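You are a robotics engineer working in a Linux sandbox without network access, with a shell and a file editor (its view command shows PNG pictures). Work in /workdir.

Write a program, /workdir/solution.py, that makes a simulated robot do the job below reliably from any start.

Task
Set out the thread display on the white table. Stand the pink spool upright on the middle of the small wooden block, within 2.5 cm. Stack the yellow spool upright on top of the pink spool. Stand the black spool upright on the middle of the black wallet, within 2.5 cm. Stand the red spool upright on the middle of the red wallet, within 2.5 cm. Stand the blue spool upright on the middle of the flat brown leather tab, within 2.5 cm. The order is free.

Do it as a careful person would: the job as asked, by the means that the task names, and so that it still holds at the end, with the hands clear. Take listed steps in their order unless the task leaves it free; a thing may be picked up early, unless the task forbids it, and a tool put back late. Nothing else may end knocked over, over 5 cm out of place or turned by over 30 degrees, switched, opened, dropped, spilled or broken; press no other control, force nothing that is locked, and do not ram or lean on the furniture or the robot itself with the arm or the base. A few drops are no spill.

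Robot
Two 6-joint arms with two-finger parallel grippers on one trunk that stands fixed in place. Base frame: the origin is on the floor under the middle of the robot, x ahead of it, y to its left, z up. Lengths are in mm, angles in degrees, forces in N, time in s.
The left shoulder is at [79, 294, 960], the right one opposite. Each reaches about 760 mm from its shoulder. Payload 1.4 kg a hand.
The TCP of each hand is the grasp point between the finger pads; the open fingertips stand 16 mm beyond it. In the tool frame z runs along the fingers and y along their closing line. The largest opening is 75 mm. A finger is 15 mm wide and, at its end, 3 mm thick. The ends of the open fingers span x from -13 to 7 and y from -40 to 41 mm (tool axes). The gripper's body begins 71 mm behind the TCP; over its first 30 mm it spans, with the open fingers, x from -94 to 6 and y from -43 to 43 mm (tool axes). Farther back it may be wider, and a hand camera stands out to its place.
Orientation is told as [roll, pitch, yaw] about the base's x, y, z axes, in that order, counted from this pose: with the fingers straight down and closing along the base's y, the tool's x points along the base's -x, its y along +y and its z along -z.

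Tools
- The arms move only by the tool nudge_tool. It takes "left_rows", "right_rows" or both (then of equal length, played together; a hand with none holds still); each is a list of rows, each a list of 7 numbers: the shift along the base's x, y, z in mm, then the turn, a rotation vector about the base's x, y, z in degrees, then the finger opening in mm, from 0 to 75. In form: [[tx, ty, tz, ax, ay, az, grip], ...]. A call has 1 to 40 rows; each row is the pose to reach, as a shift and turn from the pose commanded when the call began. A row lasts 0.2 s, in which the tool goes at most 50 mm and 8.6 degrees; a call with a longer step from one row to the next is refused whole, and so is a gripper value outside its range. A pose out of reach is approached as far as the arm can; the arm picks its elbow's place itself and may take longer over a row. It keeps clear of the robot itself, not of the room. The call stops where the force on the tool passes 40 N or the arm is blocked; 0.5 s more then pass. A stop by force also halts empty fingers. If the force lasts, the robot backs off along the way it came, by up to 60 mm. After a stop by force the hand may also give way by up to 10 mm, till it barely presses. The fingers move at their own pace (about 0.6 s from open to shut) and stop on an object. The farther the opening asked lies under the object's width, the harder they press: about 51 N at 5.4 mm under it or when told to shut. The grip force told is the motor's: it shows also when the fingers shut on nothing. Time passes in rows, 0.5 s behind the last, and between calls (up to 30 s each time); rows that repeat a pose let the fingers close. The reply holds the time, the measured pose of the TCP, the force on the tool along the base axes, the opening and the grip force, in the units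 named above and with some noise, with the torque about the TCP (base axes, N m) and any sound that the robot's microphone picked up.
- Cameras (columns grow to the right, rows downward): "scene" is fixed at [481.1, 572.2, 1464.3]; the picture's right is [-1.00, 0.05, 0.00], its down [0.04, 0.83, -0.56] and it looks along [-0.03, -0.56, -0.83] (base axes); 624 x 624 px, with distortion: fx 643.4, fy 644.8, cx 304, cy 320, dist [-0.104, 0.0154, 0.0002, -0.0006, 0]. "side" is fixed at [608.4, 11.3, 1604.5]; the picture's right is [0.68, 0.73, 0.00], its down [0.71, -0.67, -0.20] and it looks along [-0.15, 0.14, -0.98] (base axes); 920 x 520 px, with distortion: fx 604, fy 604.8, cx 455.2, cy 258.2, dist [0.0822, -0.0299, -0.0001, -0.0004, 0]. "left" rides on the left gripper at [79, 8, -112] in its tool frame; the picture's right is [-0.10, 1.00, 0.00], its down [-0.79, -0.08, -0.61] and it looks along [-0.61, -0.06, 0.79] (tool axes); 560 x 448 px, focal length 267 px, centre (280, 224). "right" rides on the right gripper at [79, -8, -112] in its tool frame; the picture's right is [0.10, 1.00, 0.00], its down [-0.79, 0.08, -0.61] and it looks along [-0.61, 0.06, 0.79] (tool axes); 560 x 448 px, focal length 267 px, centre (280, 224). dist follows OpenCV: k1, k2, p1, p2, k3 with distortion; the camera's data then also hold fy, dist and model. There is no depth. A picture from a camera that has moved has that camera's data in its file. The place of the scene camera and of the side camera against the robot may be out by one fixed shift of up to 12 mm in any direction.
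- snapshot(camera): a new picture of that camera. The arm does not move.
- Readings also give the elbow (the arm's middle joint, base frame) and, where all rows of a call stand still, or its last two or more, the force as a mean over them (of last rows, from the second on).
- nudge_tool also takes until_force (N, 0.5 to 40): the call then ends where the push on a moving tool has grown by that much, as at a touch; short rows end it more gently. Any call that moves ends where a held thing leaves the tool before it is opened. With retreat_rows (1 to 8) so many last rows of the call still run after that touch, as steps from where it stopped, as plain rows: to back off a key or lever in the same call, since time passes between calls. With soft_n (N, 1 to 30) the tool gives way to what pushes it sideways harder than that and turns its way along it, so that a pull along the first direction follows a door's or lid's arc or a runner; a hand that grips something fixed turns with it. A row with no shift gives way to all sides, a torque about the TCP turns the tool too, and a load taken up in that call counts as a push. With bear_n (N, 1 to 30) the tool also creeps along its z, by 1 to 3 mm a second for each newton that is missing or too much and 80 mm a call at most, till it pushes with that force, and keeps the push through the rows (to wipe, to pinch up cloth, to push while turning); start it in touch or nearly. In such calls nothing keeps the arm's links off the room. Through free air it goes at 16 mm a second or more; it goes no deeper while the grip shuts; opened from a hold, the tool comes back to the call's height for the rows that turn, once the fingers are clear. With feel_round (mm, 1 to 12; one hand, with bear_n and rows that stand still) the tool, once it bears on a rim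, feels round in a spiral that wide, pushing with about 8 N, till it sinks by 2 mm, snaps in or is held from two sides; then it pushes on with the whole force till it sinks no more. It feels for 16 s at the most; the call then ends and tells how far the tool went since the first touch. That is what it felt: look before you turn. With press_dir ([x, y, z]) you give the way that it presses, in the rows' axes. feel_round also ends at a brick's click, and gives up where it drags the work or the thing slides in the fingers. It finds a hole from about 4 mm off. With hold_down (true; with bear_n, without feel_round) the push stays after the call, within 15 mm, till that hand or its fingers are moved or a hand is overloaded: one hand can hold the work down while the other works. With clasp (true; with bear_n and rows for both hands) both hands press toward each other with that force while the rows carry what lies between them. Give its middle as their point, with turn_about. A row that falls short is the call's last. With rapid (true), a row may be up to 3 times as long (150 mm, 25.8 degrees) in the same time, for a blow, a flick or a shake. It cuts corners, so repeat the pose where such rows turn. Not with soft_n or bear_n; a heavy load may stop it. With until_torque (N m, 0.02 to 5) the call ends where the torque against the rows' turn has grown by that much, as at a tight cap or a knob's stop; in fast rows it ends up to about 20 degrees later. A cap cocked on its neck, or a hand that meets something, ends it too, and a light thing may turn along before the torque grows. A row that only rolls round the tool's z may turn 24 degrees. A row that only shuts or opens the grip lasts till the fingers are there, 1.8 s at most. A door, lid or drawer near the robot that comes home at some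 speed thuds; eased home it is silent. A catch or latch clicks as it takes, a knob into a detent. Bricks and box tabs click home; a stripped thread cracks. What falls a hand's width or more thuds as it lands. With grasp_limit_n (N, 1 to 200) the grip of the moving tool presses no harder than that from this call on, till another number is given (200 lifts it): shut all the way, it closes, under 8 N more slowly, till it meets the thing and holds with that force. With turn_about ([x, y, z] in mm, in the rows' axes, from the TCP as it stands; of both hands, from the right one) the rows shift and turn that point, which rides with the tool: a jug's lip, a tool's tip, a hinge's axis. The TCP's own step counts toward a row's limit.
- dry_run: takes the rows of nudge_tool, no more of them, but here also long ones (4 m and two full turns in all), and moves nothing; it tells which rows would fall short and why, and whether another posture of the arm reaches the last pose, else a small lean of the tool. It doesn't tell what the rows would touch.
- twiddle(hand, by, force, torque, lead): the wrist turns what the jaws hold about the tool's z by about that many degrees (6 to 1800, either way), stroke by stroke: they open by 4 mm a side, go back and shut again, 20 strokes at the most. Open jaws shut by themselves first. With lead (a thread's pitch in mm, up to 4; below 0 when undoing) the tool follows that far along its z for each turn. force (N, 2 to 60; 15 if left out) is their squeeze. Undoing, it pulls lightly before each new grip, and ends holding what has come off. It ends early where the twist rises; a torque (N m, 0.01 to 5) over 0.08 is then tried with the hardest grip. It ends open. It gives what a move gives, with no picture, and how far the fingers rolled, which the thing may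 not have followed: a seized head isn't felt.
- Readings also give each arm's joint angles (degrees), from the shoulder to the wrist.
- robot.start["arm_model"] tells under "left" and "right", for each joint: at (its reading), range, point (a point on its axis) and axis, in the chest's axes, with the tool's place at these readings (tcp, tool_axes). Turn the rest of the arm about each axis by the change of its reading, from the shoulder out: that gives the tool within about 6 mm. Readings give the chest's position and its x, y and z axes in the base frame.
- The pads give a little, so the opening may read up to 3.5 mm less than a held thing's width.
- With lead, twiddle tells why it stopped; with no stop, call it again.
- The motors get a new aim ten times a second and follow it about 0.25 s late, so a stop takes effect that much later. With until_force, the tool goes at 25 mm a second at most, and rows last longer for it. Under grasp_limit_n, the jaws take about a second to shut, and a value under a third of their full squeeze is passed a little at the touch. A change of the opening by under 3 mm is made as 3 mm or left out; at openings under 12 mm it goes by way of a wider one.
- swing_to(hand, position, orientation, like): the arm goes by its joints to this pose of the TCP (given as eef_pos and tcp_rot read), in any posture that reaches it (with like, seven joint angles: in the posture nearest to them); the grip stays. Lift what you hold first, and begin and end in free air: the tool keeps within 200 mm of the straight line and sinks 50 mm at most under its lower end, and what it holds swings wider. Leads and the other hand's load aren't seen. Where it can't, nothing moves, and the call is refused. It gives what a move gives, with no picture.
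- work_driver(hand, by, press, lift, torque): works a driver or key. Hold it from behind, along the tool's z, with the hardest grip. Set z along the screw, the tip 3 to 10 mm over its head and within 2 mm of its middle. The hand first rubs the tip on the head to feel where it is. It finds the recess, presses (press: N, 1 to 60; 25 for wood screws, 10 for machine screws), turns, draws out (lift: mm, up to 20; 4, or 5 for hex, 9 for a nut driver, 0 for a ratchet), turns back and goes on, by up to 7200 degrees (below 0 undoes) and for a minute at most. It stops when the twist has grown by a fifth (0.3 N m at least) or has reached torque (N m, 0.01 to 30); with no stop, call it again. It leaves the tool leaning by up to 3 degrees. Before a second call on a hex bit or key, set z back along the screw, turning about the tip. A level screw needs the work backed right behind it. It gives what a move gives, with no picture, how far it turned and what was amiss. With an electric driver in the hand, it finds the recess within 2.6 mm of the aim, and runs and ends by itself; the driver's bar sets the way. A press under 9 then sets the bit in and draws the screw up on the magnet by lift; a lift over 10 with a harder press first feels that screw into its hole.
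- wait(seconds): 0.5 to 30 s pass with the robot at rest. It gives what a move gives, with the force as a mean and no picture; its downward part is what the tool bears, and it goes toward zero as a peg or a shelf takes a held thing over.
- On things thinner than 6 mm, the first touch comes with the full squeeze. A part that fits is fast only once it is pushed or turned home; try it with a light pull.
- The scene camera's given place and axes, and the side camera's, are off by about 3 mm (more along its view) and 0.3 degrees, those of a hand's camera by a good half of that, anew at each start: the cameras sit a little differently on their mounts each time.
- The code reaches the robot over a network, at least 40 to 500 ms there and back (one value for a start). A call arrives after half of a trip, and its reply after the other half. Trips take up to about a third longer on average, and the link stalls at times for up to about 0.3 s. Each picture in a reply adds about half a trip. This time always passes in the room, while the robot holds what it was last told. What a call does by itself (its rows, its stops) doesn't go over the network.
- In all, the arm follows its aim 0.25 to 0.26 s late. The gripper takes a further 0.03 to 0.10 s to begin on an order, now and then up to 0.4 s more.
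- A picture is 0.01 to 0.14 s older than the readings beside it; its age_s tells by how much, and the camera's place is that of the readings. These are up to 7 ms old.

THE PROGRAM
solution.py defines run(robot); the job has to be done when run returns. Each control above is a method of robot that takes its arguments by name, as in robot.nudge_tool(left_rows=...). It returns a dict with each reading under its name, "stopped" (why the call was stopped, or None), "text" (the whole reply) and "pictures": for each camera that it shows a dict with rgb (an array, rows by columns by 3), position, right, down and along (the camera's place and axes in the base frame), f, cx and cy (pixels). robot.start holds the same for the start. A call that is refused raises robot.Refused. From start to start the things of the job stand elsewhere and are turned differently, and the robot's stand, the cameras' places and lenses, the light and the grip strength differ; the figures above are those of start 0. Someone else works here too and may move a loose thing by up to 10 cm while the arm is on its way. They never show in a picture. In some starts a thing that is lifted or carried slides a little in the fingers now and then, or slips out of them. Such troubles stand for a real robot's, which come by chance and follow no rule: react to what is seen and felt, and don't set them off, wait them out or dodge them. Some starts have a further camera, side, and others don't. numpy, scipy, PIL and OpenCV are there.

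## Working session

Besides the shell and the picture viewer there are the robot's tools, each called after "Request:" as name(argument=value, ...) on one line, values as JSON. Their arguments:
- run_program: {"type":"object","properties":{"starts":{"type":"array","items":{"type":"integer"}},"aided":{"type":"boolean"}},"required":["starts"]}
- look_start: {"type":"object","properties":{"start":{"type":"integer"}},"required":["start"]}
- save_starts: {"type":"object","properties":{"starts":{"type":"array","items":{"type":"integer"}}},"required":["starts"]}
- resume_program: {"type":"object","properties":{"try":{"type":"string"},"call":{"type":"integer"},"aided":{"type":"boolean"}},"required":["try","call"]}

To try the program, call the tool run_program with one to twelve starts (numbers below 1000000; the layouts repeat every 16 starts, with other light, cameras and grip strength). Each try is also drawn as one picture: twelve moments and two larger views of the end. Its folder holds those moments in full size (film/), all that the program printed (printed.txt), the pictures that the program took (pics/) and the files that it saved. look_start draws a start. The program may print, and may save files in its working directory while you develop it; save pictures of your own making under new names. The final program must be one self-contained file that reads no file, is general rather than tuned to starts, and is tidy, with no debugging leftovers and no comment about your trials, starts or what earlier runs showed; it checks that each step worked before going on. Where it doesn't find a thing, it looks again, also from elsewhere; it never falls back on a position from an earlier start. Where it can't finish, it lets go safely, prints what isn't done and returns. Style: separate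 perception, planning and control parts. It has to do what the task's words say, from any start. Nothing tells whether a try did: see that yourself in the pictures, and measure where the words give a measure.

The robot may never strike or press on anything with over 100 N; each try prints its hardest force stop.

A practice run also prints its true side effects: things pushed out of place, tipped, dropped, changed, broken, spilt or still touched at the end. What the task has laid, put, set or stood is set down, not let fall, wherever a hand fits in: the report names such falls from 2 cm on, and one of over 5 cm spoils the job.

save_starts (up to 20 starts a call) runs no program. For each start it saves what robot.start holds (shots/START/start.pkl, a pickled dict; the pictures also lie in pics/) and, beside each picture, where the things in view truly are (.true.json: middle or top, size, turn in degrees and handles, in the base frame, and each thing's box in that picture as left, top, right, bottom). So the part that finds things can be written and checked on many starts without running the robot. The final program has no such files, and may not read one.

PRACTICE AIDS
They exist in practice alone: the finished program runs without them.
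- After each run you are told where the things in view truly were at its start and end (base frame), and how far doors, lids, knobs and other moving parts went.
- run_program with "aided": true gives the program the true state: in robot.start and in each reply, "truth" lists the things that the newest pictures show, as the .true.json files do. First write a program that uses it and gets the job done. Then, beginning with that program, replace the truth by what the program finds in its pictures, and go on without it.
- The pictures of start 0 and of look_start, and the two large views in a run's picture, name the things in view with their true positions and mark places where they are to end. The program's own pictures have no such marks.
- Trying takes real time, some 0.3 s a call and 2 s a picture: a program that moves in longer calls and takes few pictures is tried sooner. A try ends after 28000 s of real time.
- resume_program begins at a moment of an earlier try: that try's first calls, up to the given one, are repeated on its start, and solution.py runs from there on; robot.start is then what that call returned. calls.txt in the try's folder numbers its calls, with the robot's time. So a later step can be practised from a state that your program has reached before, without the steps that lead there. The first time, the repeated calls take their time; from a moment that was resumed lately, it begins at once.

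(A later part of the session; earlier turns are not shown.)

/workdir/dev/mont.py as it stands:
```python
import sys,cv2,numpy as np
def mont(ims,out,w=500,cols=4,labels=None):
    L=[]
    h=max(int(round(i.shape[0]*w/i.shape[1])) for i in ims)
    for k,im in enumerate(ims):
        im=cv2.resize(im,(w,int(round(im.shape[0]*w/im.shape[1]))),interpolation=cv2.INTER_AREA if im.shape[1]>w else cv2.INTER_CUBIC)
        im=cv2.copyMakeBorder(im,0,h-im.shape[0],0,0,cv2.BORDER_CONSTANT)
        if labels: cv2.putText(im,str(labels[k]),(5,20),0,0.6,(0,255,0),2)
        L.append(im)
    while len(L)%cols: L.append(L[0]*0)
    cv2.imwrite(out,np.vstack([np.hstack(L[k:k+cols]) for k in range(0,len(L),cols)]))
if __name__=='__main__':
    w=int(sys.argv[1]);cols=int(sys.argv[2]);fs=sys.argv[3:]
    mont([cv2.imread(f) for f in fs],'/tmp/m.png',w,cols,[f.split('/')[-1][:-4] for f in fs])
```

Request:
run_program(starts=[303,305,316,325,336,339,344,348,50007,50009,50010,50011])

```text
start 303: the program ran to its end; ended at 256 s after 170 calls; force stops 0; side effects: none; picture: runs/027_start303/film.png
truly, at the start (base frame, mm): thread spool middle [429.0, 152.0, 678.0], turned -30.0 degrees; wooden riser block middle [550.0, 220.0, 695.0], turned -142.0 degrees; thread spool middle [430.0, 25.0, 678.0], turned 0.0 degrees; thread spool middle [538.0, 87.0, 678.0], turned -75.0 degrees; leather wallet middle [724.0, 90.0, 662.0], turned -30.0 degrees; thread spool middle [498.0, -36.0, 678.0], turned -156.0 degrees; leather wallet middle [670.0, -70.0, 662.0], turned 180.0 degrees; thread spool middle [430.0, -74.0, 678.0], turned -29.0 degrees; leather cuff tab middle [440.0, -150.0, 651.0], turned 180.0 degrees; trainer middle [592.0, 465.0, 1023.0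], turned -52.0 degrees; loafer middle [455.0, -360.0, 692.0], turned -48.0 degrees; slipper middle [615.0, -260.0, 690.0], turned -40.0 degrees
truly, at the end (base frame, mm): thread spool middle [552.0, 226.0, 768.0], turned -9.0 degrees; wooden riser block middle [550.0, 220.0, 695.0], turned -142.0 degrees; thread spool middle [553.0, 227.0, 824.0], turned 28.0 degrees; thread spool middle [720.0, 92.0, 701.0], turned -94.0 degrees; leather wallet middle [724.0, 90.0, 662.0], turned -30.0 degrees; thread spool middle [660.0, -77.0, 701.0], turned 160.0 degrees; leather wallet middle [670.0, -70.0, 662.0], turned 180.0 degrees; thread spool middle [441.0, -155.0, 681.0], turned -32.0 degrees; leather cuff tab middle [440.0, -150.0, 651.0], turned 180.0 degrees; loafer middle [455.0, -360.0, 692.0], turned -48.0 degrees; trainer middle [592.0, 465.0, 1023.0], turned -52.0 degrees; slipper middle [615.0, -260.0, 690.0], turned -40.0 degrees
Taking the red spool with the right hand.
Setting the red spool on the red wallet.
Taking the black spool with the left hand.
Setting the black spool on the black wallet.
Taking the blue spool with the left hand.
Setting the blue spool on the leather tab.
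Taking the pink spool with the left hand.
Setting the pink spool on the wooden block.
Taking the yellow spool with the left hand.
Setting the yellow spool on the pink spool.
All five spools stand in their places.

start 305: the program ran to its end; ended at 252 s after 157 calls; force stops 0; side effects: none; picture: runs/027_start305/film.png
truly, at the start (base frame, mm): thread spool middle [420.0, 194.0, 678.0], turned -50.0 degrees; wooden riser block middle [550.0, 270.0, 695.0], turned -142.0 degrees; thread spool middle [420.0, 60.0, 678.0], turned 180.0 degrees; thread spool middle [519.0, 90.0, 678.0], turned -122.0 degrees; leather wallet middle [670.0, 110.0, 662.0], turned 180.0 degrees; thread spool middle [534.0, -28.0, 678.0], turned -8.0 degrees; leather wallet middle [670.0, -20.0, 662.0], turned 180.0 degrees; thread spool middle [420.0, -20.0, 678.0], turned 180.0 degrees; leather cuff tab middle [407.0, -102.0, 651.0], turned 45.0 degrees; loafer middle [455.0, -310.0, 692.0], turned -48.0 degrees; trainer middle [592.0, 515.0, 1023.0], turned -52.0 degrees; slipper middle [615.0, -210.0, 690.0], turned -40.0 degrees
truly, at the end (base frame, mm): thread spool middle [490.0, 320.0, 768.0], turned -32.0 degrees; wooden riser block middle [485.0, 319.0, 695.0], turned -139.0 degrees; thread spool middle [492.0, 322.0, 824.0], turned -143.0 degrees; thread spool middle [674.0, 109.0, 701.0], turned -131.0 degrees; leather wallet middle [670.0, 110.0, 662.0], turned 180.0 degrees; thread spool middle [678.0, -20.0, 701.0], turned -5.0 degrees; leather wallet middle [670.0, -20.0, 662.0], turned 180.0 degrees; thread spool middle [408.0, -103.0, 681.0], turned 180.0 degrees; leather cuff tab middle [407.0, -102.0, 651.0], turned 45.0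 degrees; loafer middle [455.0, -310.0, 692.0], turned -48.0 degrees; trainer middle [592.0, 515.0, 1023.0], turned -52.0 degrees; slipper middle [615.0, -210.0, 690.0], turned -40.0 degrees
Taking the red spool with the right hand.
Setting the red spool on the red wallet.
Taking the black spool with the left hand.
Setting the black spool on the black wallet.
Taking the blue spool with the left hand.
Setting the blue spool on the leather tab.
Taking the pink spool with the left hand.
Setting the pink spool on the wooden block.
Setback: the wooden block is not where it was.
Setting the pink spool on the wooden block.
Taking the yellow spool with the left hand.
Setting the yellow spool on the pink spool.
All five spools stand in their places.

start 316: the program ran to its end; ended at 371 s after 194 calls; force stops 0; side effects: none; picture: runs/027_start316/film.png
truly, at the start (base frame, mm): thread spool middle [432.0, 77.0, 678.0], turned 78.0 degrees; wooden riser block middle [550.0, 170.0, 695.0], turned -142.0 degrees; thread spool middle [425.0, -16.0, 678.0], turned -10.0 degrees; thread spool middle [558.0, 3.0, 678.0], turned -179.0 degrees; leather wallet middle [670.0, 10.0, 662.0], turned 180.0 degrees; thread spool middle [530.0, -117.0, 678.0], turned -39.0 degrees; leather wallet middle [670.0, -120.0, 662.0], turned 180.0 degrees; thread spool middle [430.0, -140.0, 678.0], turned 23.0 degrees; leather cuff tab middle [409.0, -203.0, 651.0], turned -116.0 degrees; trainer middle [592.0, 415.0, 1023.0], turned -52.0 degrees; loafer middle [455.0, -410.0, 692.0], turned -48.0 degrees
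truly, at the end (base frame, mm): thread spool middle [557.0, 168.0, 768.0], turned 93.0 degrees; wooden riser block middle [550.0, 170.0, 695.0], turned -142.0 degrees; thread spool middle [556.0, 168.0, 824.0], turned 10.0 degrees; thread spool middle [682.0, 5.0, 701.0], turned 157.0 degrees; leather wallet middle [671.0, 9.0, 662.0], turned 180.0 degrees; thread spool middle [671.0, -122.0, 701.0], turned -67.0 degrees; leather wallet middle [670.0, -120.0, 662.0], turned 180.0 degrees; thread spool middle [409.0, -204.0, 681.0], turned -7.0 degrees; leather cuff tab middle [409.0, -203.0, 651.0], turned -116.0 degrees; loafer middle [455.0, -410.0, 692.0], turned -48.0 degrees; trainer middle [592.0, 415.0, 1023.0], turned -52.0 degrees; slipper middle [615.0, -310.0, 690.0], turned -40.0 degrees
Taking the red spool with the right hand.
Setting the red spool on the red wallet.
Taking the black spool with the left hand.
Setback: the black spool is not where it was.
Taking the black spool with the right hand.
Setback: the black spool is not where it was.
Taking the blue spool with the left hand.
Setting the blue spool on the leather tab.
Taking the pink spool with the left hand.
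Setting the pink spool on the wooden block.
Taking the yellow spool with the left hand.
Setting the yellow spool on the pink spool.
Taking the black spool with the left hand.
Setting the black spool on the black wallet.
All five spools stand in their places.

start 325: the program ran to its end; ended at 254 s after 158 calls; force stops 0; side effects: none; picture: runs/027_start325/film.png
truly, at the start (base frame, mm): thread spool middle [412.0, 101.0, 678.0], turned -126.0 degrees; wooden riser block middle [550.0, 220.0, 695.0], turned -142.0 degrees; thread spool middle [420.0, 22.0, 678.0], turned -96.0 degrees; thread spool middle [510.0, 65.0, 678.0], turned -37.0 degrees; leather wallet middle [670.0, 60.0, 662.0], turned -180.0 degrees; thread spool middle [524.0, -64.0, 678.0], turned -70.0 degrees; leather wallet middle [645.0, -54.0, 662.0], turned -174.0 degrees; thread spool middle [420.0, -70.0, 678.0], turned 180.0 degrees; leather cuff tab middle [440.0, -150.0, 651.0], turned -180.0 degrees; trainer middle [592.0, 465.0, 1023.0], turned -52.0 degrees
truly, at the end (base frame, mm): thread spool middle [557.0, 220.0, 768.0], turned -107.0 degrees; wooden riser block middle [550.0, 220.0, 695.0], turned -142.0 degrees; thread spool middle [557.0, 215.0, 824.0], turned -69.0 degrees; thread spool middle [682.0, 58.0, 701.0], turned -45.0 degrees; leather wallet middle [670.0, 60.0, 662.0], turned 180.0 degrees; thread spool middle [651.0, -54.0, 701.0], turned -143.0 degrees; leather wallet middle [645.0, -54.0, 662.0], turned -174.0 degrees; thread spool middle [439.0, -148.0, 681.0], turned 176.0 degrees; leather cuff tab middle [440.0, -150.0, 651.0], turned 180.0 degrees; loafer middle [455.0, -360.0, 692.0], turned -48.0 degrees;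 trainer middle [592.0, 465.0, 1023.0], turned -52.0 degrees; slipper middle [615.0, -260.0, 690.0], turned -40.0 degrees
Taking the red spool with the right hand.
Setback: the red spool is not where it was.
Taking the red spool with the right hand.
Setting the red spool on the red wallet.
Taking the black spool with the left hand.
Setting the black spool on the black wallet.
Taking the blue spool with the left hand.
Setting the blue spool on the leather tab.
Taking the pink spool with the left hand.
Setting the pink spool on the wooden block.
Taking the yellow spool with the left hand.
Setting the yellow spool on the pink spool.
All five spools stand in their places.

start 336: the program ran to its end; ended at 257 s after 157 calls; force stops 0; side effects: none; picture: runs/027_start336/film.png
truly, at the start (base frame, mm): thread spool middle [470.0, 180.0, 678.0], turned 46.0 degrees; wooden riser block middle [600.0, 270.0, 695.0], turned -142.0 degrees; thread spool middle [463.0, 67.0, 678.0], turned -171.0 degrees; thread spool middle [574.0, 120.0, 678.0], turned -83.0 degrees; leather wallet middle [726.0, 112.0, 662.0], turned -85.0 degrees; thread spool middle [557.0, -13.0, 678.0], turned -39.0 degrees; leather wallet middle [720.0, -20.0, 662.0], turned 180.0 degrees; thread spool middle [470.0, -20.0, 678.0], turned 180.0 degrees; leather cuff tab middle [490.0, -100.0, 651.0], turned 180.0 degrees; loafer middle [505.0, -310.0, 692.0], turned -48.0 degrees; slipper middle [665.0, -210.0, 690.0], turned -40.0 degrees
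truly, at the end (base frame, mm): thread spool middle [601.0, 269.0, 768.0], turned 41.0 degrees; wooden riser block middle [600.0, 270.0, 695.0], turned -142.0 degrees; thread spool middle [602.0, 271.0, 824.0], turned -147.0 degrees; thread spool middle [718.0, 113.0, 701.0], turned -95.0 degrees; leather wallet middle [726.0, 112.0, 662.0], turned -85.0 degrees; thread spool middle [730.0, -20.0, 701.0], turned -7.0 degrees; leather wallet middle [720.0, -20.0, 662.0], turned 180.0 degrees; thread spool middle [491.0, -102.0, 681.0], turned -177.0 degrees; leather cuff tab middle [490.0, -100.0, 651.0], turned 180.0 degrees; loafer middle [505.0, -310.0, 692.0], turned -48.0 degrees; trainer middle [642.0, 515.0, 1023.0], turned -52.0 degrees; slipper middle [665.0, -210.0, 690.0], turned -40.0 degrees
Taking the black spool with the left hand.
Setting the black spool on the black wallet.
Taking the blue spool with the left hand.
Setting the blue spool on the leather tab.
Taking the red spool with the right hand.
Setting the red spool on the red wallet.
Taking the pink spool with the left hand.
Setting the pink spool on the wooden block.
Taking the yellow spool with the left hand.
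Setback: the yellow spool is not where it was.
Taking the yellow spool with the left hand.
Setting the yellow spool on the pink spool.
All five spools stand in their places.

start 339: the program ran to its end; ended at 230 s after 144 calls; force stops 0; side effects: none; picture: runs/027_start339/film.png
truly, at the start (base frame, mm): thread spool middle [421.0, 114.0, 678.0], turned -19.0 degrees; wooden riser block middle [550.0, 220.0, 695.0], turned -142.0 degrees; thread spool middle [413.0, 30.0, 678.0], turned 24.0 degrees; thread spool middle [501.0, 74.0, 678.0], turned 27.0 degrees; leather wallet middle [676.0, 54.0, 662.0], turned 169.0 degrees; thread spool middle [510.0, -69.0, 678.0], turned -68.0 degrees; leather wallet middle [670.0, -70.0, 662.0], turned 180.0 degrees; thread spool middle [420.0, -70.0, 678.0], turned 180.0 degrees; leather cuff tab middle [440.0, -150.0, 651.0], turned 180.0 degrees; loafer middle [455.0, -360.0, 692.0], turned -48.0 degrees; trainer middle [592.0, 465.0, 1023.0], turned -52.0 degrees; slipper middle [615.0, -260.0, 690.0], turned -40.0 degrees
truly, at the end (base frame, mm): thread spool middle [551.0, 224.0, 768.0], turned -10.0 degrees; wooden riser block middle [550.0, 220.0, 695.0], turned -142.0 degrees; thread spool middle [554.0, 226.0, 824.0], turned 55.0 degrees; thread spool middle [681.0, 54.0, 701.0], turned 16.0 degrees; leather wallet middle [676.0, 54.0, 662.0], turned 169.0 degrees; thread spool middle [676.0, -71.0, 701.0], turned -82.0 degrees; leather wallet middle [670.0, -70.0, 662.0], turned 180.0 degrees; thread spool middle [440.0, -150.0, 681.0], turned 151.0 degrees; leather cuff tab middle [440.0, -150.0, 651.0], turned 180.0 degrees; loafer middle [455.0, -360.0, 692.0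], turned -48.0 degrees; trainer middle [592.0, 465.0, 1023.0], turned -52.0 degrees; slipper middle [615.0, -260.0, 690.0], turned -40.0 degrees
Taking the red spool with the right hand.
Setting the red spool on the red wallet.
Taking the black spool with the left hand.
Setting the black spool on the black wallet.
Taking the blue spool with the left hand.
Setting the blue spool on the leather tab.
Taking the pink spool with the left hand.
Setting the pink spool on the wooden block.
Taking the yellow spool with the left hand.
Setting the yellow spool on the pink spool.
All five spools stand in their places.

start 344: the program ran to its end; ended at 373 s after 203 calls; force stops 0; side effects: none; picture: runs/027_start344/film.png
truly, at the start (base frame, mm): thread spool middle [415.0, 69.0, 678.0], turned 178.0 degrees; wooden riser block middle [550.0, 170.0, 695.0], turned -142.0 degrees; thread spool middle [420.0, -40.0, 678.0], turned 180.0 degrees; thread spool middle [554.0, -12.0, 678.0], turned -145.0 degrees; leather wallet middle [694.0, 6.0, 662.0], turned 97.0 degrees; thread spool middle [539.0, -111.0, 678.0], turned 75.0 degrees; leather wallet middle [670.0, -120.0, 662.0], turned 180.0 degrees; thread spool middle [423.0, -128.0, 678.0], turned 53.0 degrees; leather cuff tab middle [440.0, -200.0, 651.0], turned 180.0 degrees; trainer middle [592.0, 415.0, 1023.0], turned -52.0 degrees; loafer middle [455.0, -410.0, 692.0], turned -48.0 degrees; slipper middle [615.0, -310.0, 690.0], turned -40.0 degrees; pair of denim shorts middle [400.0, 650.0, 631.0], its own corners [[510.0, 743.0, 652.0], [358.0, 749.0, 552.0], [355.0, 552.0, 553.0], [513.0, 552.0, 651.0]], 61% lying open
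truly, at the end (base frame, mm): thread spool middle [562.0, 170.0, 768.0], turned -164.0 degrees; wooden riser block middle [550.0, 170.0, 695.0], turned -142.0 degrees; thread spool middle [563.0, 172.0, 824.0], turned -142.0 degrees; thread spool middle [698.0, 15.0, 701.0], turned -123.0 degrees; leather wallet middle [694.0, 6.0, 662.0], turned 97.0 degrees; thread spool middle [678.0, -120.0, 701.0], turned 61.0 degrees; leather wallet middle [670.0, -120.0, 662.0], turned 180.0 degrees; thread spool middle [441.0, -200.0, 681.0], turned 57.0 degrees; leather cuff tab middle [440.0, -200.0, 651.0], turned 180.0 degrees; loafer middle [455.0, -410.0, 692.0], turned -48.0 degrees; trainer middle [592.0, 415.0, 1023.0], turned -52.0 degrees; slipper middle [615.0, -310.0, 690.0], turned -40.0 degrees
Taking the red spool with the right hand.
Setting the red spool on the red wallet.
Taking the black spool with the right hand.
Setback: the black spool is not where it was.
Taking the black spool with the right hand.
Setback: the black spool is not where it was.
Taking the blue spool with the left hand.
Setting the blue spool on the leather tab.
Taking the pink spool with the left hand.
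Setting the pink spool on the wooden block.
Taking the yellow spool with the left hand.
Setting the yellow spool on the pink spool.
Taking the black spool with the right hand.
Setting the black spool on the black wallet.
All five spools stand in their places.

start 348: the program ran to its end; ended at 268 s after 141 calls; force stops 0; side effects: none; picture: runs/027_start348/film.png
truly, at the start (base frame, mm): thread spool middle [432.0, 77.0, 678.0], turned 78.0 degrees; wooden riser block middle [550.0, 170.0, 695.0], turned -142.0 degrees; thread spool middle [425.0, -16.0, 678.0], turned -10.0 degrees; thread spool middle [558.0, 3.0, 678.0], turned -179.0 degrees; leather wallet middle [670.0, 10.0, 662.0], turned 180.0 degrees; thread spool middle [530.0, -117.0, 678.0], turned -39.0 degrees; leather wallet middle [670.0, -120.0, 662.0], turned 180.0 degrees; thread spool middle [430.0, -140.0, 678.0], turned 23.0 degrees; leather cuff tab middle [409.0, -203.0, 651.0], turned -116.0 degrees; loafer middle [455.0, -410.0, 692.0], turned -48.0 degrees; trainer middle [592.0, 415.0, 1023.0], turned -52.0 degrees; slipper middle [615.0, -310.0, 690.0], turned -40.0 degrees
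truly, at the end (base frame, mm): thread spool middle [555.0, 168.0, 768.0], turned 93.0 degrees; wooden riser block middle [550.0, 170.0, 695.0], turned -142.0 degrees; thread spool middle [553.0, 169.0, 824.0], turned 10.0 degrees; thread spool middle [675.0, 9.0, 701.0], turned 179.0 degrees; leather wallet middle [670.0, 10.0, 662.0], turned 180.0 degrees; thread spool middle [672.0, -122.0, 701.0], turned -52.0 degrees; leather wallet middle [670.0, -120.0, 662.0], turned 180.0 degrees; thread spool middle [411.0, -204.0, 681.0], turned 0.0 degrees; leather cuff tab middle [409.0, -203.0, 651.0], turned -116.0 degrees; loafer middle [455.0, -410.0, 692.0], turned -48.0 degrees; trainer middle [592.0, 415.0, 1023.0], turned -52.0 degrees; slipper middle [615.0, -310.0, 690.0], turned -40.0 degrees
Taking the red spool with the right hand.
Setting the red spool on the red wallet.
Taking the black spool with the left hand.
Setting the black spool on the black wallet.
Taking the blue spool with the left hand.
Setting the blue spool on the leather tab.
Taking the pink spool with the left hand.
Setting the pink spool on the wooden block.
Taking the yellow spool with the left hand.
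Setting the yellow spool on the pink spool.
All five spools stand in their places.

start 50007: the program ran to its end; ended at 306 s after 153 calls; force stops 0; side effects: none; picture: runs/027_start50007/film.png
truly, at the start (base frame, mm): thread spool middle [422.0, 110.0, 678.0], turned 155.0 degrees; wooden riser block middle [550.0, 220.0, 695.0], turned -142.0 degrees; thread spool middle [420.0, 41.0, 678.0], turned -39.0 degrees; thread spool middle [530.0, 58.0, 678.0], turned 102.0 degrees; leather wallet middle [670.0, 60.0, 662.0], turned 180.0 degrees; thread spool middle [511.0, -56.0, 678.0], turned -39.0 degrees; leather wallet middle [670.0, -70.0, 662.0], turned 180.0 degrees; thread spool middle [421.0, -53.0, 678.0], turned -119.0 degrees; leather cuff tab middle [440.0, -150.0, 651.0], turned 180.0 degrees; trainer middle [592.0, 465.0, 1023.0], turned -52.0 degrees; loafer middle [455.0, -360.0, 692.0], turned -48.0 degrees
truly, at the end (base frame, mm): thread spool middle [553.0, 221.0, 768.0], turned 164.0 degrees; wooden riser block middle [550.0, 220.0, 695.0], turned -142.0 degrees; thread spool middle [552.0, 221.0, 824.0], turned -19.0 degrees; thread spool middle [679.0, 56.0, 701.0], turned 68.0 degrees; leather wallet middle [670.0, 60.0, 662.0], turned 180.0 degrees; thread spool middle [679.0, -71.0, 701.0], turned -48.0 degrees; leather wallet middle [670.0, -70.0, 662.0], turned 180.0 degrees; thread spool middle [439.0, -152.0, 681.0], turned -132.0 degrees; leather cuff tab middle [440.0, -150.0, 651.0], turned 180.0 degrees; loafer middle [455.0, -360.0, 692.0], turned -48.0 degrees; trainer middle [592.0, 465.0, 1023.0], turned -52.0 degrees; slipper middle [615.0, -260.0, 690.0], turned -40.0 degrees
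Taking the red spool with the right hand.
Setting the red spool on the red wallet.
Taking the black spool with the left hand.
Setting the black spool on the black wallet.
Taking the blue spool with the left hand.
Setting the blue spool on the leather tab.
Taking the pink spool with the left hand.
Setback: the pink spool is not where it was.
Taking the pink spool with the left hand.
Setting the pink spool on the wooden block.
Taking the yellow spool with the left hand.
Setting the yellow spool on the pink spool.
All five spools stand in their places.

start 50009: the program ran to its end; ended at 248 s after 146 calls; force stops 0; side effects: none; picture: runs/027_start50009/film.png
truly, at the start (base frame, mm): thread spool middle [437.0, 44.0, 678.0], turned -87.0 degrees; wooden riser block middle [550.0, 170.0, 695.0], turned -142.0 degrees; thread spool middle [427.0, -44.0, 678.0], turned -89.0 degrees; thread spool middle [551.0, -18.0, 678.0], turned -64.0 degrees; leather wallet middle [670.0, 10.0, 662.0], turned 180.0 degrees; thread spool middle [538.0, -107.0, 678.0], turned -99.0 degrees; leather wallet middle [670.0, -120.0, 662.0], turned 180.0 degrees; thread spool middle [435.0, -126.0, 678.0], turned 76.0 degrees; leather cuff tab middle [440.0, -200.0, 651.0], turned 180.0 degrees; trainer middle [592.0, 415.0, 1023.0], turned -52.0 degrees
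truly, at the end (base frame, mm): thread spool middle [556.0, 167.0, 768.0], turned -66.0 degrees; wooden riser block middle [550.0, 170.0, 695.0], turned -142.0 degrees; thread spool middle [555.0, 169.0, 824.0], turned -60.0 degrees; thread spool middle [669.0, 4.0, 701.0], turned -106.0 degrees; leather wallet middle [670.0, 10.0, 662.0], turned 180.0 degrees; thread spool middle [672.0, -123.0, 701.0], turned -120.0 degrees; leather wallet middle [670.0, -120.0, 662.0], turned 180.0 degrees; thread spool middle [441.0, -202.0, 681.0], turned 81.0 degrees; leather cuff tab middle [440.0, -200.0, 651.0], turned 180.0 degrees; loafer middle [455.0, -410.0, 692.0], turned -48.0 degrees; trainer middle [592.0, 415.0, 1023.0], turned -52.0 degrees; slipper middle [615.0, -310.0, 690.0], turned -40.0 degrees
Taking the red spool with the right hand.
Setting the red spool on the red wallet.
Taking the black spool with the right hand.
Setting the black spool on the black wallet.
Taking the blue spool with the left hand.
Setting the blue spool on the leather tab.
Taking the pink spool with the left hand.
Setting the pink spool on the wooden block.
Taking the yellow spool with the left hand.
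Setting the yellow spool on the pink spool.
All five spools stand in their places.

start 50010: the program ran to its end; ended at 232 s after 143 calls; force stops 0; side effects: none; picture: runs/027_start50010/film.png
truly, at the start (base frame, mm): thread spool middle [420.0, 84.0, 678.0], turned -72.0 degrees; wooden riser block middle [550.0, 170.0, 695.0], turned -142.0 degrees; thread spool middle [440.0, 1.0, 678.0], turned 89.0 degrees; thread spool middle [531.0, 17.0, 678.0], turned 47.0 degrees; leather wallet middle [682.0, 19.0, 662.0], turned 8.0 degrees; thread spool middle [533.0, -119.0, 678.0], turned -77.0 degrees; leather wallet middle [670.0, -120.0, 662.0], turned 180.0 degrees; thread spool middle [427.0, -115.0, 678.0], turned -118.0 degrees; leather cuff tab middle [440.0, -200.0, 651.0], turned 180.0 degrees; trainer middle [592.0, 415.0, 1023.0], turned -52.0 degrees; loafer middle [455.0, -410.0, 692.0], turned -48.0 degrees; slipper middle [615.0, -310.0, 690.0], turned -40.0 degrees; pair of denim shorts middle [400.0, 650.0, 631.0], its own corners [[510.0, 743.0, 652.0], [358.0, 749.0, 552.0], [355.0, 552.0, 553.0], [513.0, 552.0, 651.0]], 61% lying open
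truly, at the end (base frame, mm): thread spool middle [556.0, 168.0, 768.0], turned -54.0 degrees; wooden riser block middle [550.0, 170.0, 695.0], turned -142.0 degrees; thread spool middle [556.0, 167.0, 824.0], turned 120.0 degrees; thread spool middle [680.0, 17.0, 701.0], turned -8.0 degrees; leather wallet middle [682.0, 19.0, 662.0], turned 8.0 degrees; thread spool middle [672.0, -122.0, 701.0], turned -90.0 degrees; leather wallet middle [670.0, -120.0, 662.0], turned 180.0 degrees; thread spool middle [439.0, -204.0, 681.0], turned -115.0 degrees; leather cuff tab middle [440.0, -200.0, 651.0], turned 180.0 degrees; loafer middle [455.0, -410.0, 692.0], turned -48.0 degrees; trainer middle [592.0, 415.0, 1023.0], turned -52.0 degrees; slipper middle [615.0, -310.0, 690.0], turned -40.0 degrees
Taking the red spool with the right hand.
Setting the red spool on the red wallet.
Taking the black spool with the right hand.
Setting the black spool on the black wallet.
Taking the blue spool with the left hand.
Setting the blue spool on the leather tab.
Taking the pink spool with the left hand.
Setting the pink spool on the wooden block.
Taking the yellow spool with the left hand.
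Setting the yellow spool on the pink spool.
All five spools stand in their places.

start 50011: the program ran to its end; ended at 294 s after 150 calls; force stops 0; side effects: none; picture: runs/027_start50011/film.png
truly, at the start (base frame, mm): thread spool middle [394.0, 139.0, 678.0], turned -67.0 degrees; wooden riser block middle [550.0, 220.0, 695.0], turned -142.0 degrees; thread spool middle [413.0, 34.0, 678.0], turned -179.0 degrees; thread spool middle [520.0, 68.0, 678.0], turned 171.0 degrees; leather wallet middle [652.0, 76.0, 662.0], turned 180.0 degrees; thread spool middle [486.0, -44.0, 678.0], turned 35.0 degrees; leather wallet middle [670.0, -70.0, 662.0], turned 180.0 degrees; thread spool middle [405.0, -60.0, 678.0], turned 152.0 degrees; leather cuff tab middle [440.0, -150.0, 651.0], turned 180.0 degrees; trainer middle [592.0, 465.0, 1023.0], turned -52.0 degrees; loafer middle [455.0, -360.0, 692.0], turned -48.0 degrees; slipper middle [615.0, -260.0, 690.0], turned -40.0 degrees
truly, at the end (base frame, mm): thread spool middle [555.0, 220.0, 768.0], turned -109.0 degrees; wooden riser block middle [550.0, 220.0, 695.0], turned -142.0 degrees; thread spool middle [555.0, 221.0, 824.0], turned -152.0 degrees; thread spool middle [657.0, 75.0, 701.0], turned 170.0 degrees; leather wallet middle [652.0, 76.0, 662.0], turned 180.0 degrees; thread spool middle [677.0, -70.0, 701.0], turned 17.0 degrees; leather wallet middle [670.0, -70.0, 662.0], turned 180.0 degrees; thread spool middle [443.0, -151.0, 681.0], turned 134.0 degrees; leather cuff tab middle [440.0, -150.0, 651.0], turned 180.0 degrees; loafer middle [455.0, -360.0, 692.0], turned -48.0 degrees; trainer middle [592.0, 465.0, 1023.0], turned -52.0 degrees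; slipper middle [615.0, -260.0, 690.0], turned -40.0 degrees
Taking the red spool with the right hand.
Setting the red spool on the red wallet.
Taking the black spool with the left hand.
Setting the black spool on the black wallet.
Taking the blue spool with the left hand.
Setting the blue spool on the leather tab.
Taking the pink spool with the left hand.
Setback: the pink spool is not where it was.
Taking the pink spool with the left hand.
Setting the pink spool on the wooden block.
Taking the yellow spool with the left hand.
Setting the yellow spool on the pink spool.
All five spools stand in their places.
```

```bash
md5sum /workdir/solution.py; cd /workdir/runs; for s in 316 344; do ls 027_start$s/pics | grep -v json | sed 's/.png//' | tr '\n' ' '; echo; echo; done; cat /workdir/dev/logs.py; sed -n 1,200p /workdir/dev/passive.py | head -90; head -c 900 027_start316/pics/004_scene.json
```

```text
63ece37e90acee188ea27295a29592ac  /workdir/solution.py
000_left 000_right 000_scene 000_side 004_scene 005_side 006_left 007_right 010_right 012_right 018_right 023_right 026_right 029_right 032_right 037_right 040_scene 041_side 042_left 043_right 046_left 048_left 051_left 052_scene 053_side 054_left 055_right 058_scene 059_side 060_left 061_right 064_right 067_right 070_right 071_scene 072_side 073_left 074_right 077_scene 078_side 079_left 080_right 083_left 085_left 089_left 094_left 096_left 100_left 102_left 106_left 109_scene 110_side 111_left 112_right 114_left 117_left 120_left 125_left 127_left 129_left 131_left 134_left 138_left 140_scene 141_side 142_left 143_right 145_left 149_left 151_left 155_left 158_left 161_left 164_left 166_left 168_left 173_left 175_scene 176_side 177_left 178_right 180_left 183_left 188_left 193_left 198_left 200_left 204_left 206_left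 209_left 211_left 216_left 219_scene 220_side 221_left 222_right 

000_left 000_right 000_scene 000_side 004_scene 005_side 006_left 007_right 010_right 012_right 016_right 021_right 024_right 027_right 030_right 036_right 039_scene 040_side 041_left 042_right 045_right 048_right 053_right 054_scene 055_side 056_left 057_right 060_scene 061_side 062_left 063_right 066_right 068_right 073_right 074_scene 075_side 076_left 077_right 080_scene 081_side 082_left 083_right 086_left 088_left 094_left 097_left 101_left 104_left 107_left 109_left 111_left 116_left 119_scene 120_side 121_left 122_right 124_left 129_left 133_left 138_left 140_left 142_left 145_left 147_left 151_left 154_scene 155_side 156_left 157_right 159_left 161_left 166_left 168_left 172_left 175_left 178_left 180_left 184_left 187_scene 188_side 189_left 190_right 193_right 195_right 199_right 202_right 205_right 210_right 212_right 214_right 218_right 221_right 223_right 227_right 229_scene 230_side 231_left 232_right 

import pickle,glob,cv2,numpy as np
def load(run):
    d='/workdir/runs/'+run; log=pickle.load(open(d+'/log.pkl','rb'))
    files=iter([f for f in sorted(glob.glob(d+'/pics/*.png'),key=lambda f:int(f.split('/')[-1].split('_')[0])) if '/000_' not in f])
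    for k,(n,a,r) in enumerate(log):
        for c,p in (r.get('pictures',{}) if isinstance(r,dict) else {}).items():
            f=next(files) if k else d+'/pics/000_%s.png'%c; assert f.endswith(c+'.png'),(f,c,k)
            p['rgb']=cv2.imread(f)[...,::-1].copy()
    return log
"""passive.py RUN... : feeds a logged run to the current World and compares with the truth. DRAW=call,call V=1"""
import sys,os,time,numpy as np,cv2,logs,data
from mont import mont
exec(open(os.environ.get('SRC','/workdir/dev/clean.py')).read())
np.set_printoptions(suppress=True,precision=1,linewidth=220)
NAME={'block':'wooden block','tab':'leather tab',**{c:c+' spool' for c in ['blue','yellow','pink','red','black']}}
ab=lambda k:k[:3]+k.split()[1][0]
def draw(w,v,z=2):
    im=cv2.resize(np.clip(v.raw[...,::-1],0,255).astype(np.uint8),None,fx=z,fy=z,interpolation=cv2.INTER_CUBIC)
    cs,_=cv2.findContours(cv2.resize(v.hidden,None,fx=z,fy=z,interpolation=0),cv2.RETR_LIST,1);cv2.drawContours(im,cs,-1,(255,120,0),1)
    items=list(w.poses().items())+[(l[0],w.tool(s)@l[1]) for s,l in w.held.items() if s==v.camera]
    for n,p in items:
        if not v.shows(n,p): continue
        keep=v.hidden
        if n not in w.anchors: v.hidden=np.zeros_like(keep);w._hide_arm(v,v.camera)
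        mk=w.masks(v,n,p); v.hidden=keep
        for q in v.outline(n,p)[1]:
            if np.abs(q).max()<3000: cv2.circle(im,tuple(np.round((q+.5)*z-.5).astype(int)),1,(0,255,0),-1)
        pts,nor,miss,_=find_edges(v,n,p,mk,5)
        for q in v.project(pts)+nor*miss[:,None]: cv2.circle(im,tuple(np.round((q+.5)*z-.5).astype(int)),1,(255,0,255),-1)
    return im
class Truth:
    def __init__(s,start): s.T={NAME.get(k,k):v for k,v in data.truth(start%16).items()}
    def update(s,things):
        from scipy.optimize import linear_sum_assignment as lsa
        for kind in ('spool','wallet','block','tab'):
            L=[t for t in things if kind in t['name'] and 'centre' in t]; N=[n for n in s.T if kind in n]
            if L:
                C=np.array([[np.linalg.norm(np.subtract(t['centre'],s.T[n]['centre']))**.5 for n in N] for t in L])
                for i,j in zip(*lsa(C)): s.T[N[j]]=L[i]
    def __getitem__(s,n): return np.array(s.T[n]['centre'])-[0,0,650]
def replay(run,hook=None,want=(),verbose=0,stop=10**9):
    log=logs.load(run); w=World(log[0][2]); tr=Truth(int(run.split('start')[1])); tr.update(log[0][2].get('truth',[])); ims={}; out=[]
    order=[*w.fixed_cameras,*SIDES]; w.survey([w.view(c,log[0][2]['pictures'][c]) for c in order]); pend=None; last=None
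    for k,(n,a,r) in enumerate(log):
        if k==0 or isinstance(r,str): continue
        if k>stop or (want and k>max(want)+3): break
        tr.update(r.get('truth',[]))
        if n!='snapshot':
            s='left' if 'left_rows' in a else 'right'; g=a[s+'_rows'][-1][6] if n=='nudge_tool' else None
            w.take_readings(r); holding=abs(w.openings[s]-28)<5
            if g is not None and g<25 and s not in w.held and holding:
                w.grasp(s,min((x for x in w.anchors if x in GOALS),key=lambda x:np.linalg.norm(middle_of(x,w.pose(x))-w.tool(s)[:3,3])))
            elif s in w.held and not holding:
                last=w.held[s][0]
                if g and g>30: w.release(s); out.append((k,'release',last,tr[last]-tr[GOALS[last]]))
                else: del w.held[s]
            continue
        c=a['camera']; pic=r['pictures'][c]
        if c=='scene': pend={}
        if pend is not None:
            pend[c]=(k,pic)
            if c!='right': continue
            views=[w.view(x,p) for x,(_,p) in pend.items()]; t=time.time(); w.survey(views)
            err={x:middle_of(x,w.pose(x))-tr[x] for x in w.anchors}; m=np.median(list(err.values()),0)
            bad={ab(x):(e-m).round() for x,e in err.items() if np.linalg.norm(e-m)>7}; miss=[ab(x) for x in SHAPES if x not in w.anchors and x not in [l[0] for l in w.held.values()]]
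            if bad or miss or verbose: print(run,k,'survey %.1fs'%(time.time()-t),'missing',miss,'off',bad)
            for v,(kk,_) in zip(views,pend.values()):
                if kk in want: ims[kk]=draw(w,v)
            if hook: hook(k,w,views,tr)
            pend=None; continue
        v=w.view(c,pic); held=w.held[c][0] if c in w.held else None
        near=min((x for x in w.anchors if x in GOALS),key=lambda x:np.linalg.norm((w.pose(x)[:2,3]-w.tool(c)[:2,3])),default=None)
        watched=(GOALS[held] if GOALS[held] in w.anchors else None) if held else near
        if watched and np.linalg.norm(w.pose(watched)[:2,3]-w.tool(c)[:2,3])>60: watched=None
        m=w.look(v,watched)
        if k in want: ims[k]=draw(w,v)
        if hook: hook(k,w,[v],tr)
        if watched and m[watched].score<GOOD_MATCH and (m[watched].seen>.15 or verbose): print(run,k,'doubt',ab(watched),np.array(m[watched])*100)
        if held and watched:
            p=w.tool(c)@w.held[c][1]; e=middle_of(held,p)-middle_of(watched,w.pose(watched))-(tr[held]-tr[watched]); h=tr[held][2]-28-tr[watched][2]-SHAPES[watched].height/2
            out.append((k,'place',held,e,h,np.degrees(tilt(p)),tr.T[held].get('tilt',0)))
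            if verbose: print(k,ab(held),'err',e,'height %.0f tilt %.1f true %.0f'%out[-1][4:],'match %.2f/%.2f'%m[watched])
    if ims: mont(list(ims.values()),'/tmp/m.png',int(os.environ.get('W',800)),int(os.environ.get('C',2)),[str(k) for k in ims])
    return out
def one(run):
    return replay(run,want=[int(x) for x in os.environ.get('DRAW','').split(',') if x],verbose=int(os.environ.get('V',0)),stop=int(os.environ.get('STOP',10**9)))
if __name__=='__main__':
    from multiprocessing import Pool
    cv2.setNumThreads(1)
    with Pool(2) as p: R=p.map(one,sys.argv[1:],1)
    for name in GOALS:
        rows=[]
        for out in R:
            for i,o in enumerate(out):
                if o[1]=='release' and o[2]==name and i and out[i-1][1]=='place': rows.append([*out[i-1][3],*out[i-1][4:]])
        if rows: print(ab(name),'last look: err xyz, height, tilt, true tilt:',' | '.join(' '.join('%.0f'%x for x in r) for r in rows),' mean',np.mean(rows,0))
{"position": [1073.3, 103.0, 1293.8], "right": [-0.1886, 0.9821, 0.0], "down": [0.6387, 0.1227, -0.7596], "along": [-0.746, -0.1433, -0.6504], "f": 635.4, "cx": 304.0, "cy": 320.0, "fy": 636.7, "dist": [-0.104, 0.0154, 0.0002, -0.0006, 0], "model": "radial", "age_s": 0.086}
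```

```bash
cd /workdir && md5sum solution.py dev/clean.py && wc -l solution.py && ls runs | tail -30 && cat runs/027_start316/printed.txt && cat runs/027_start344/printed.txt && ls runs/027_start316
```

```text
63ece37e90acee188ea27295a29592ac  solution.py
63ece37e90acee188ea27295a29592ac  dev/clean.py
1576 solution.py
021_start122
021_start123
022_start77
022_start79
022_start80
022_start93
023_start124
023_start125
023_start126
023_start127
023_start2000
023_start2002
023_start2006
023_start2008
023_start2013
023_start2015
023_start2029
023_start77
027_start303
027_start305
027_start316
027_start325
027_start336
027_start339
027_start344
027_start348
027_start50007
027_start50009
027_start50010
027_start50011
Taking the red spool with the right hand.
Setting the red spool on the red wallet.
Taking the black spool with the left hand.
Setback: the black spool is not where it was.
Taking the black spool with the right hand.
Setback: the black spool is not where it was.
Taking the blue spool with the left hand.
Setting the blue spool on the leather tab.
Taking the pink spool with the left hand.
Setting the pink spool on the wooden block.
Taking the yellow spool with the left hand.
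Setting the yellow spool on the pink spool.
Taking the black spool with the left hand.
Setting the black spool on the black wallet.
All five spools stand in their places.
Taking the red spool with the right hand.
Setting the red spool on the red wallet.
Taking the black spool with the right hand.
Setback: the black spool is not where it was.
Taking the black spool with the right hand.
Setback: the black spool is not where it was.
Taking the blue spool with the left hand.
Setting the blue spool on the leather tab.
Taking the pink spool with the left hand.
Setting the pink spool on the wooden block.
Taking the yellow spool with the left hand.
Setting the yellow spool on the pink spool.
Taking the black spool with the right hand.
Setting the black spool on the black wallet.
All five spools stand in their places.
calls.txt
film
film.png
pics
printed.txt
solution.py
```

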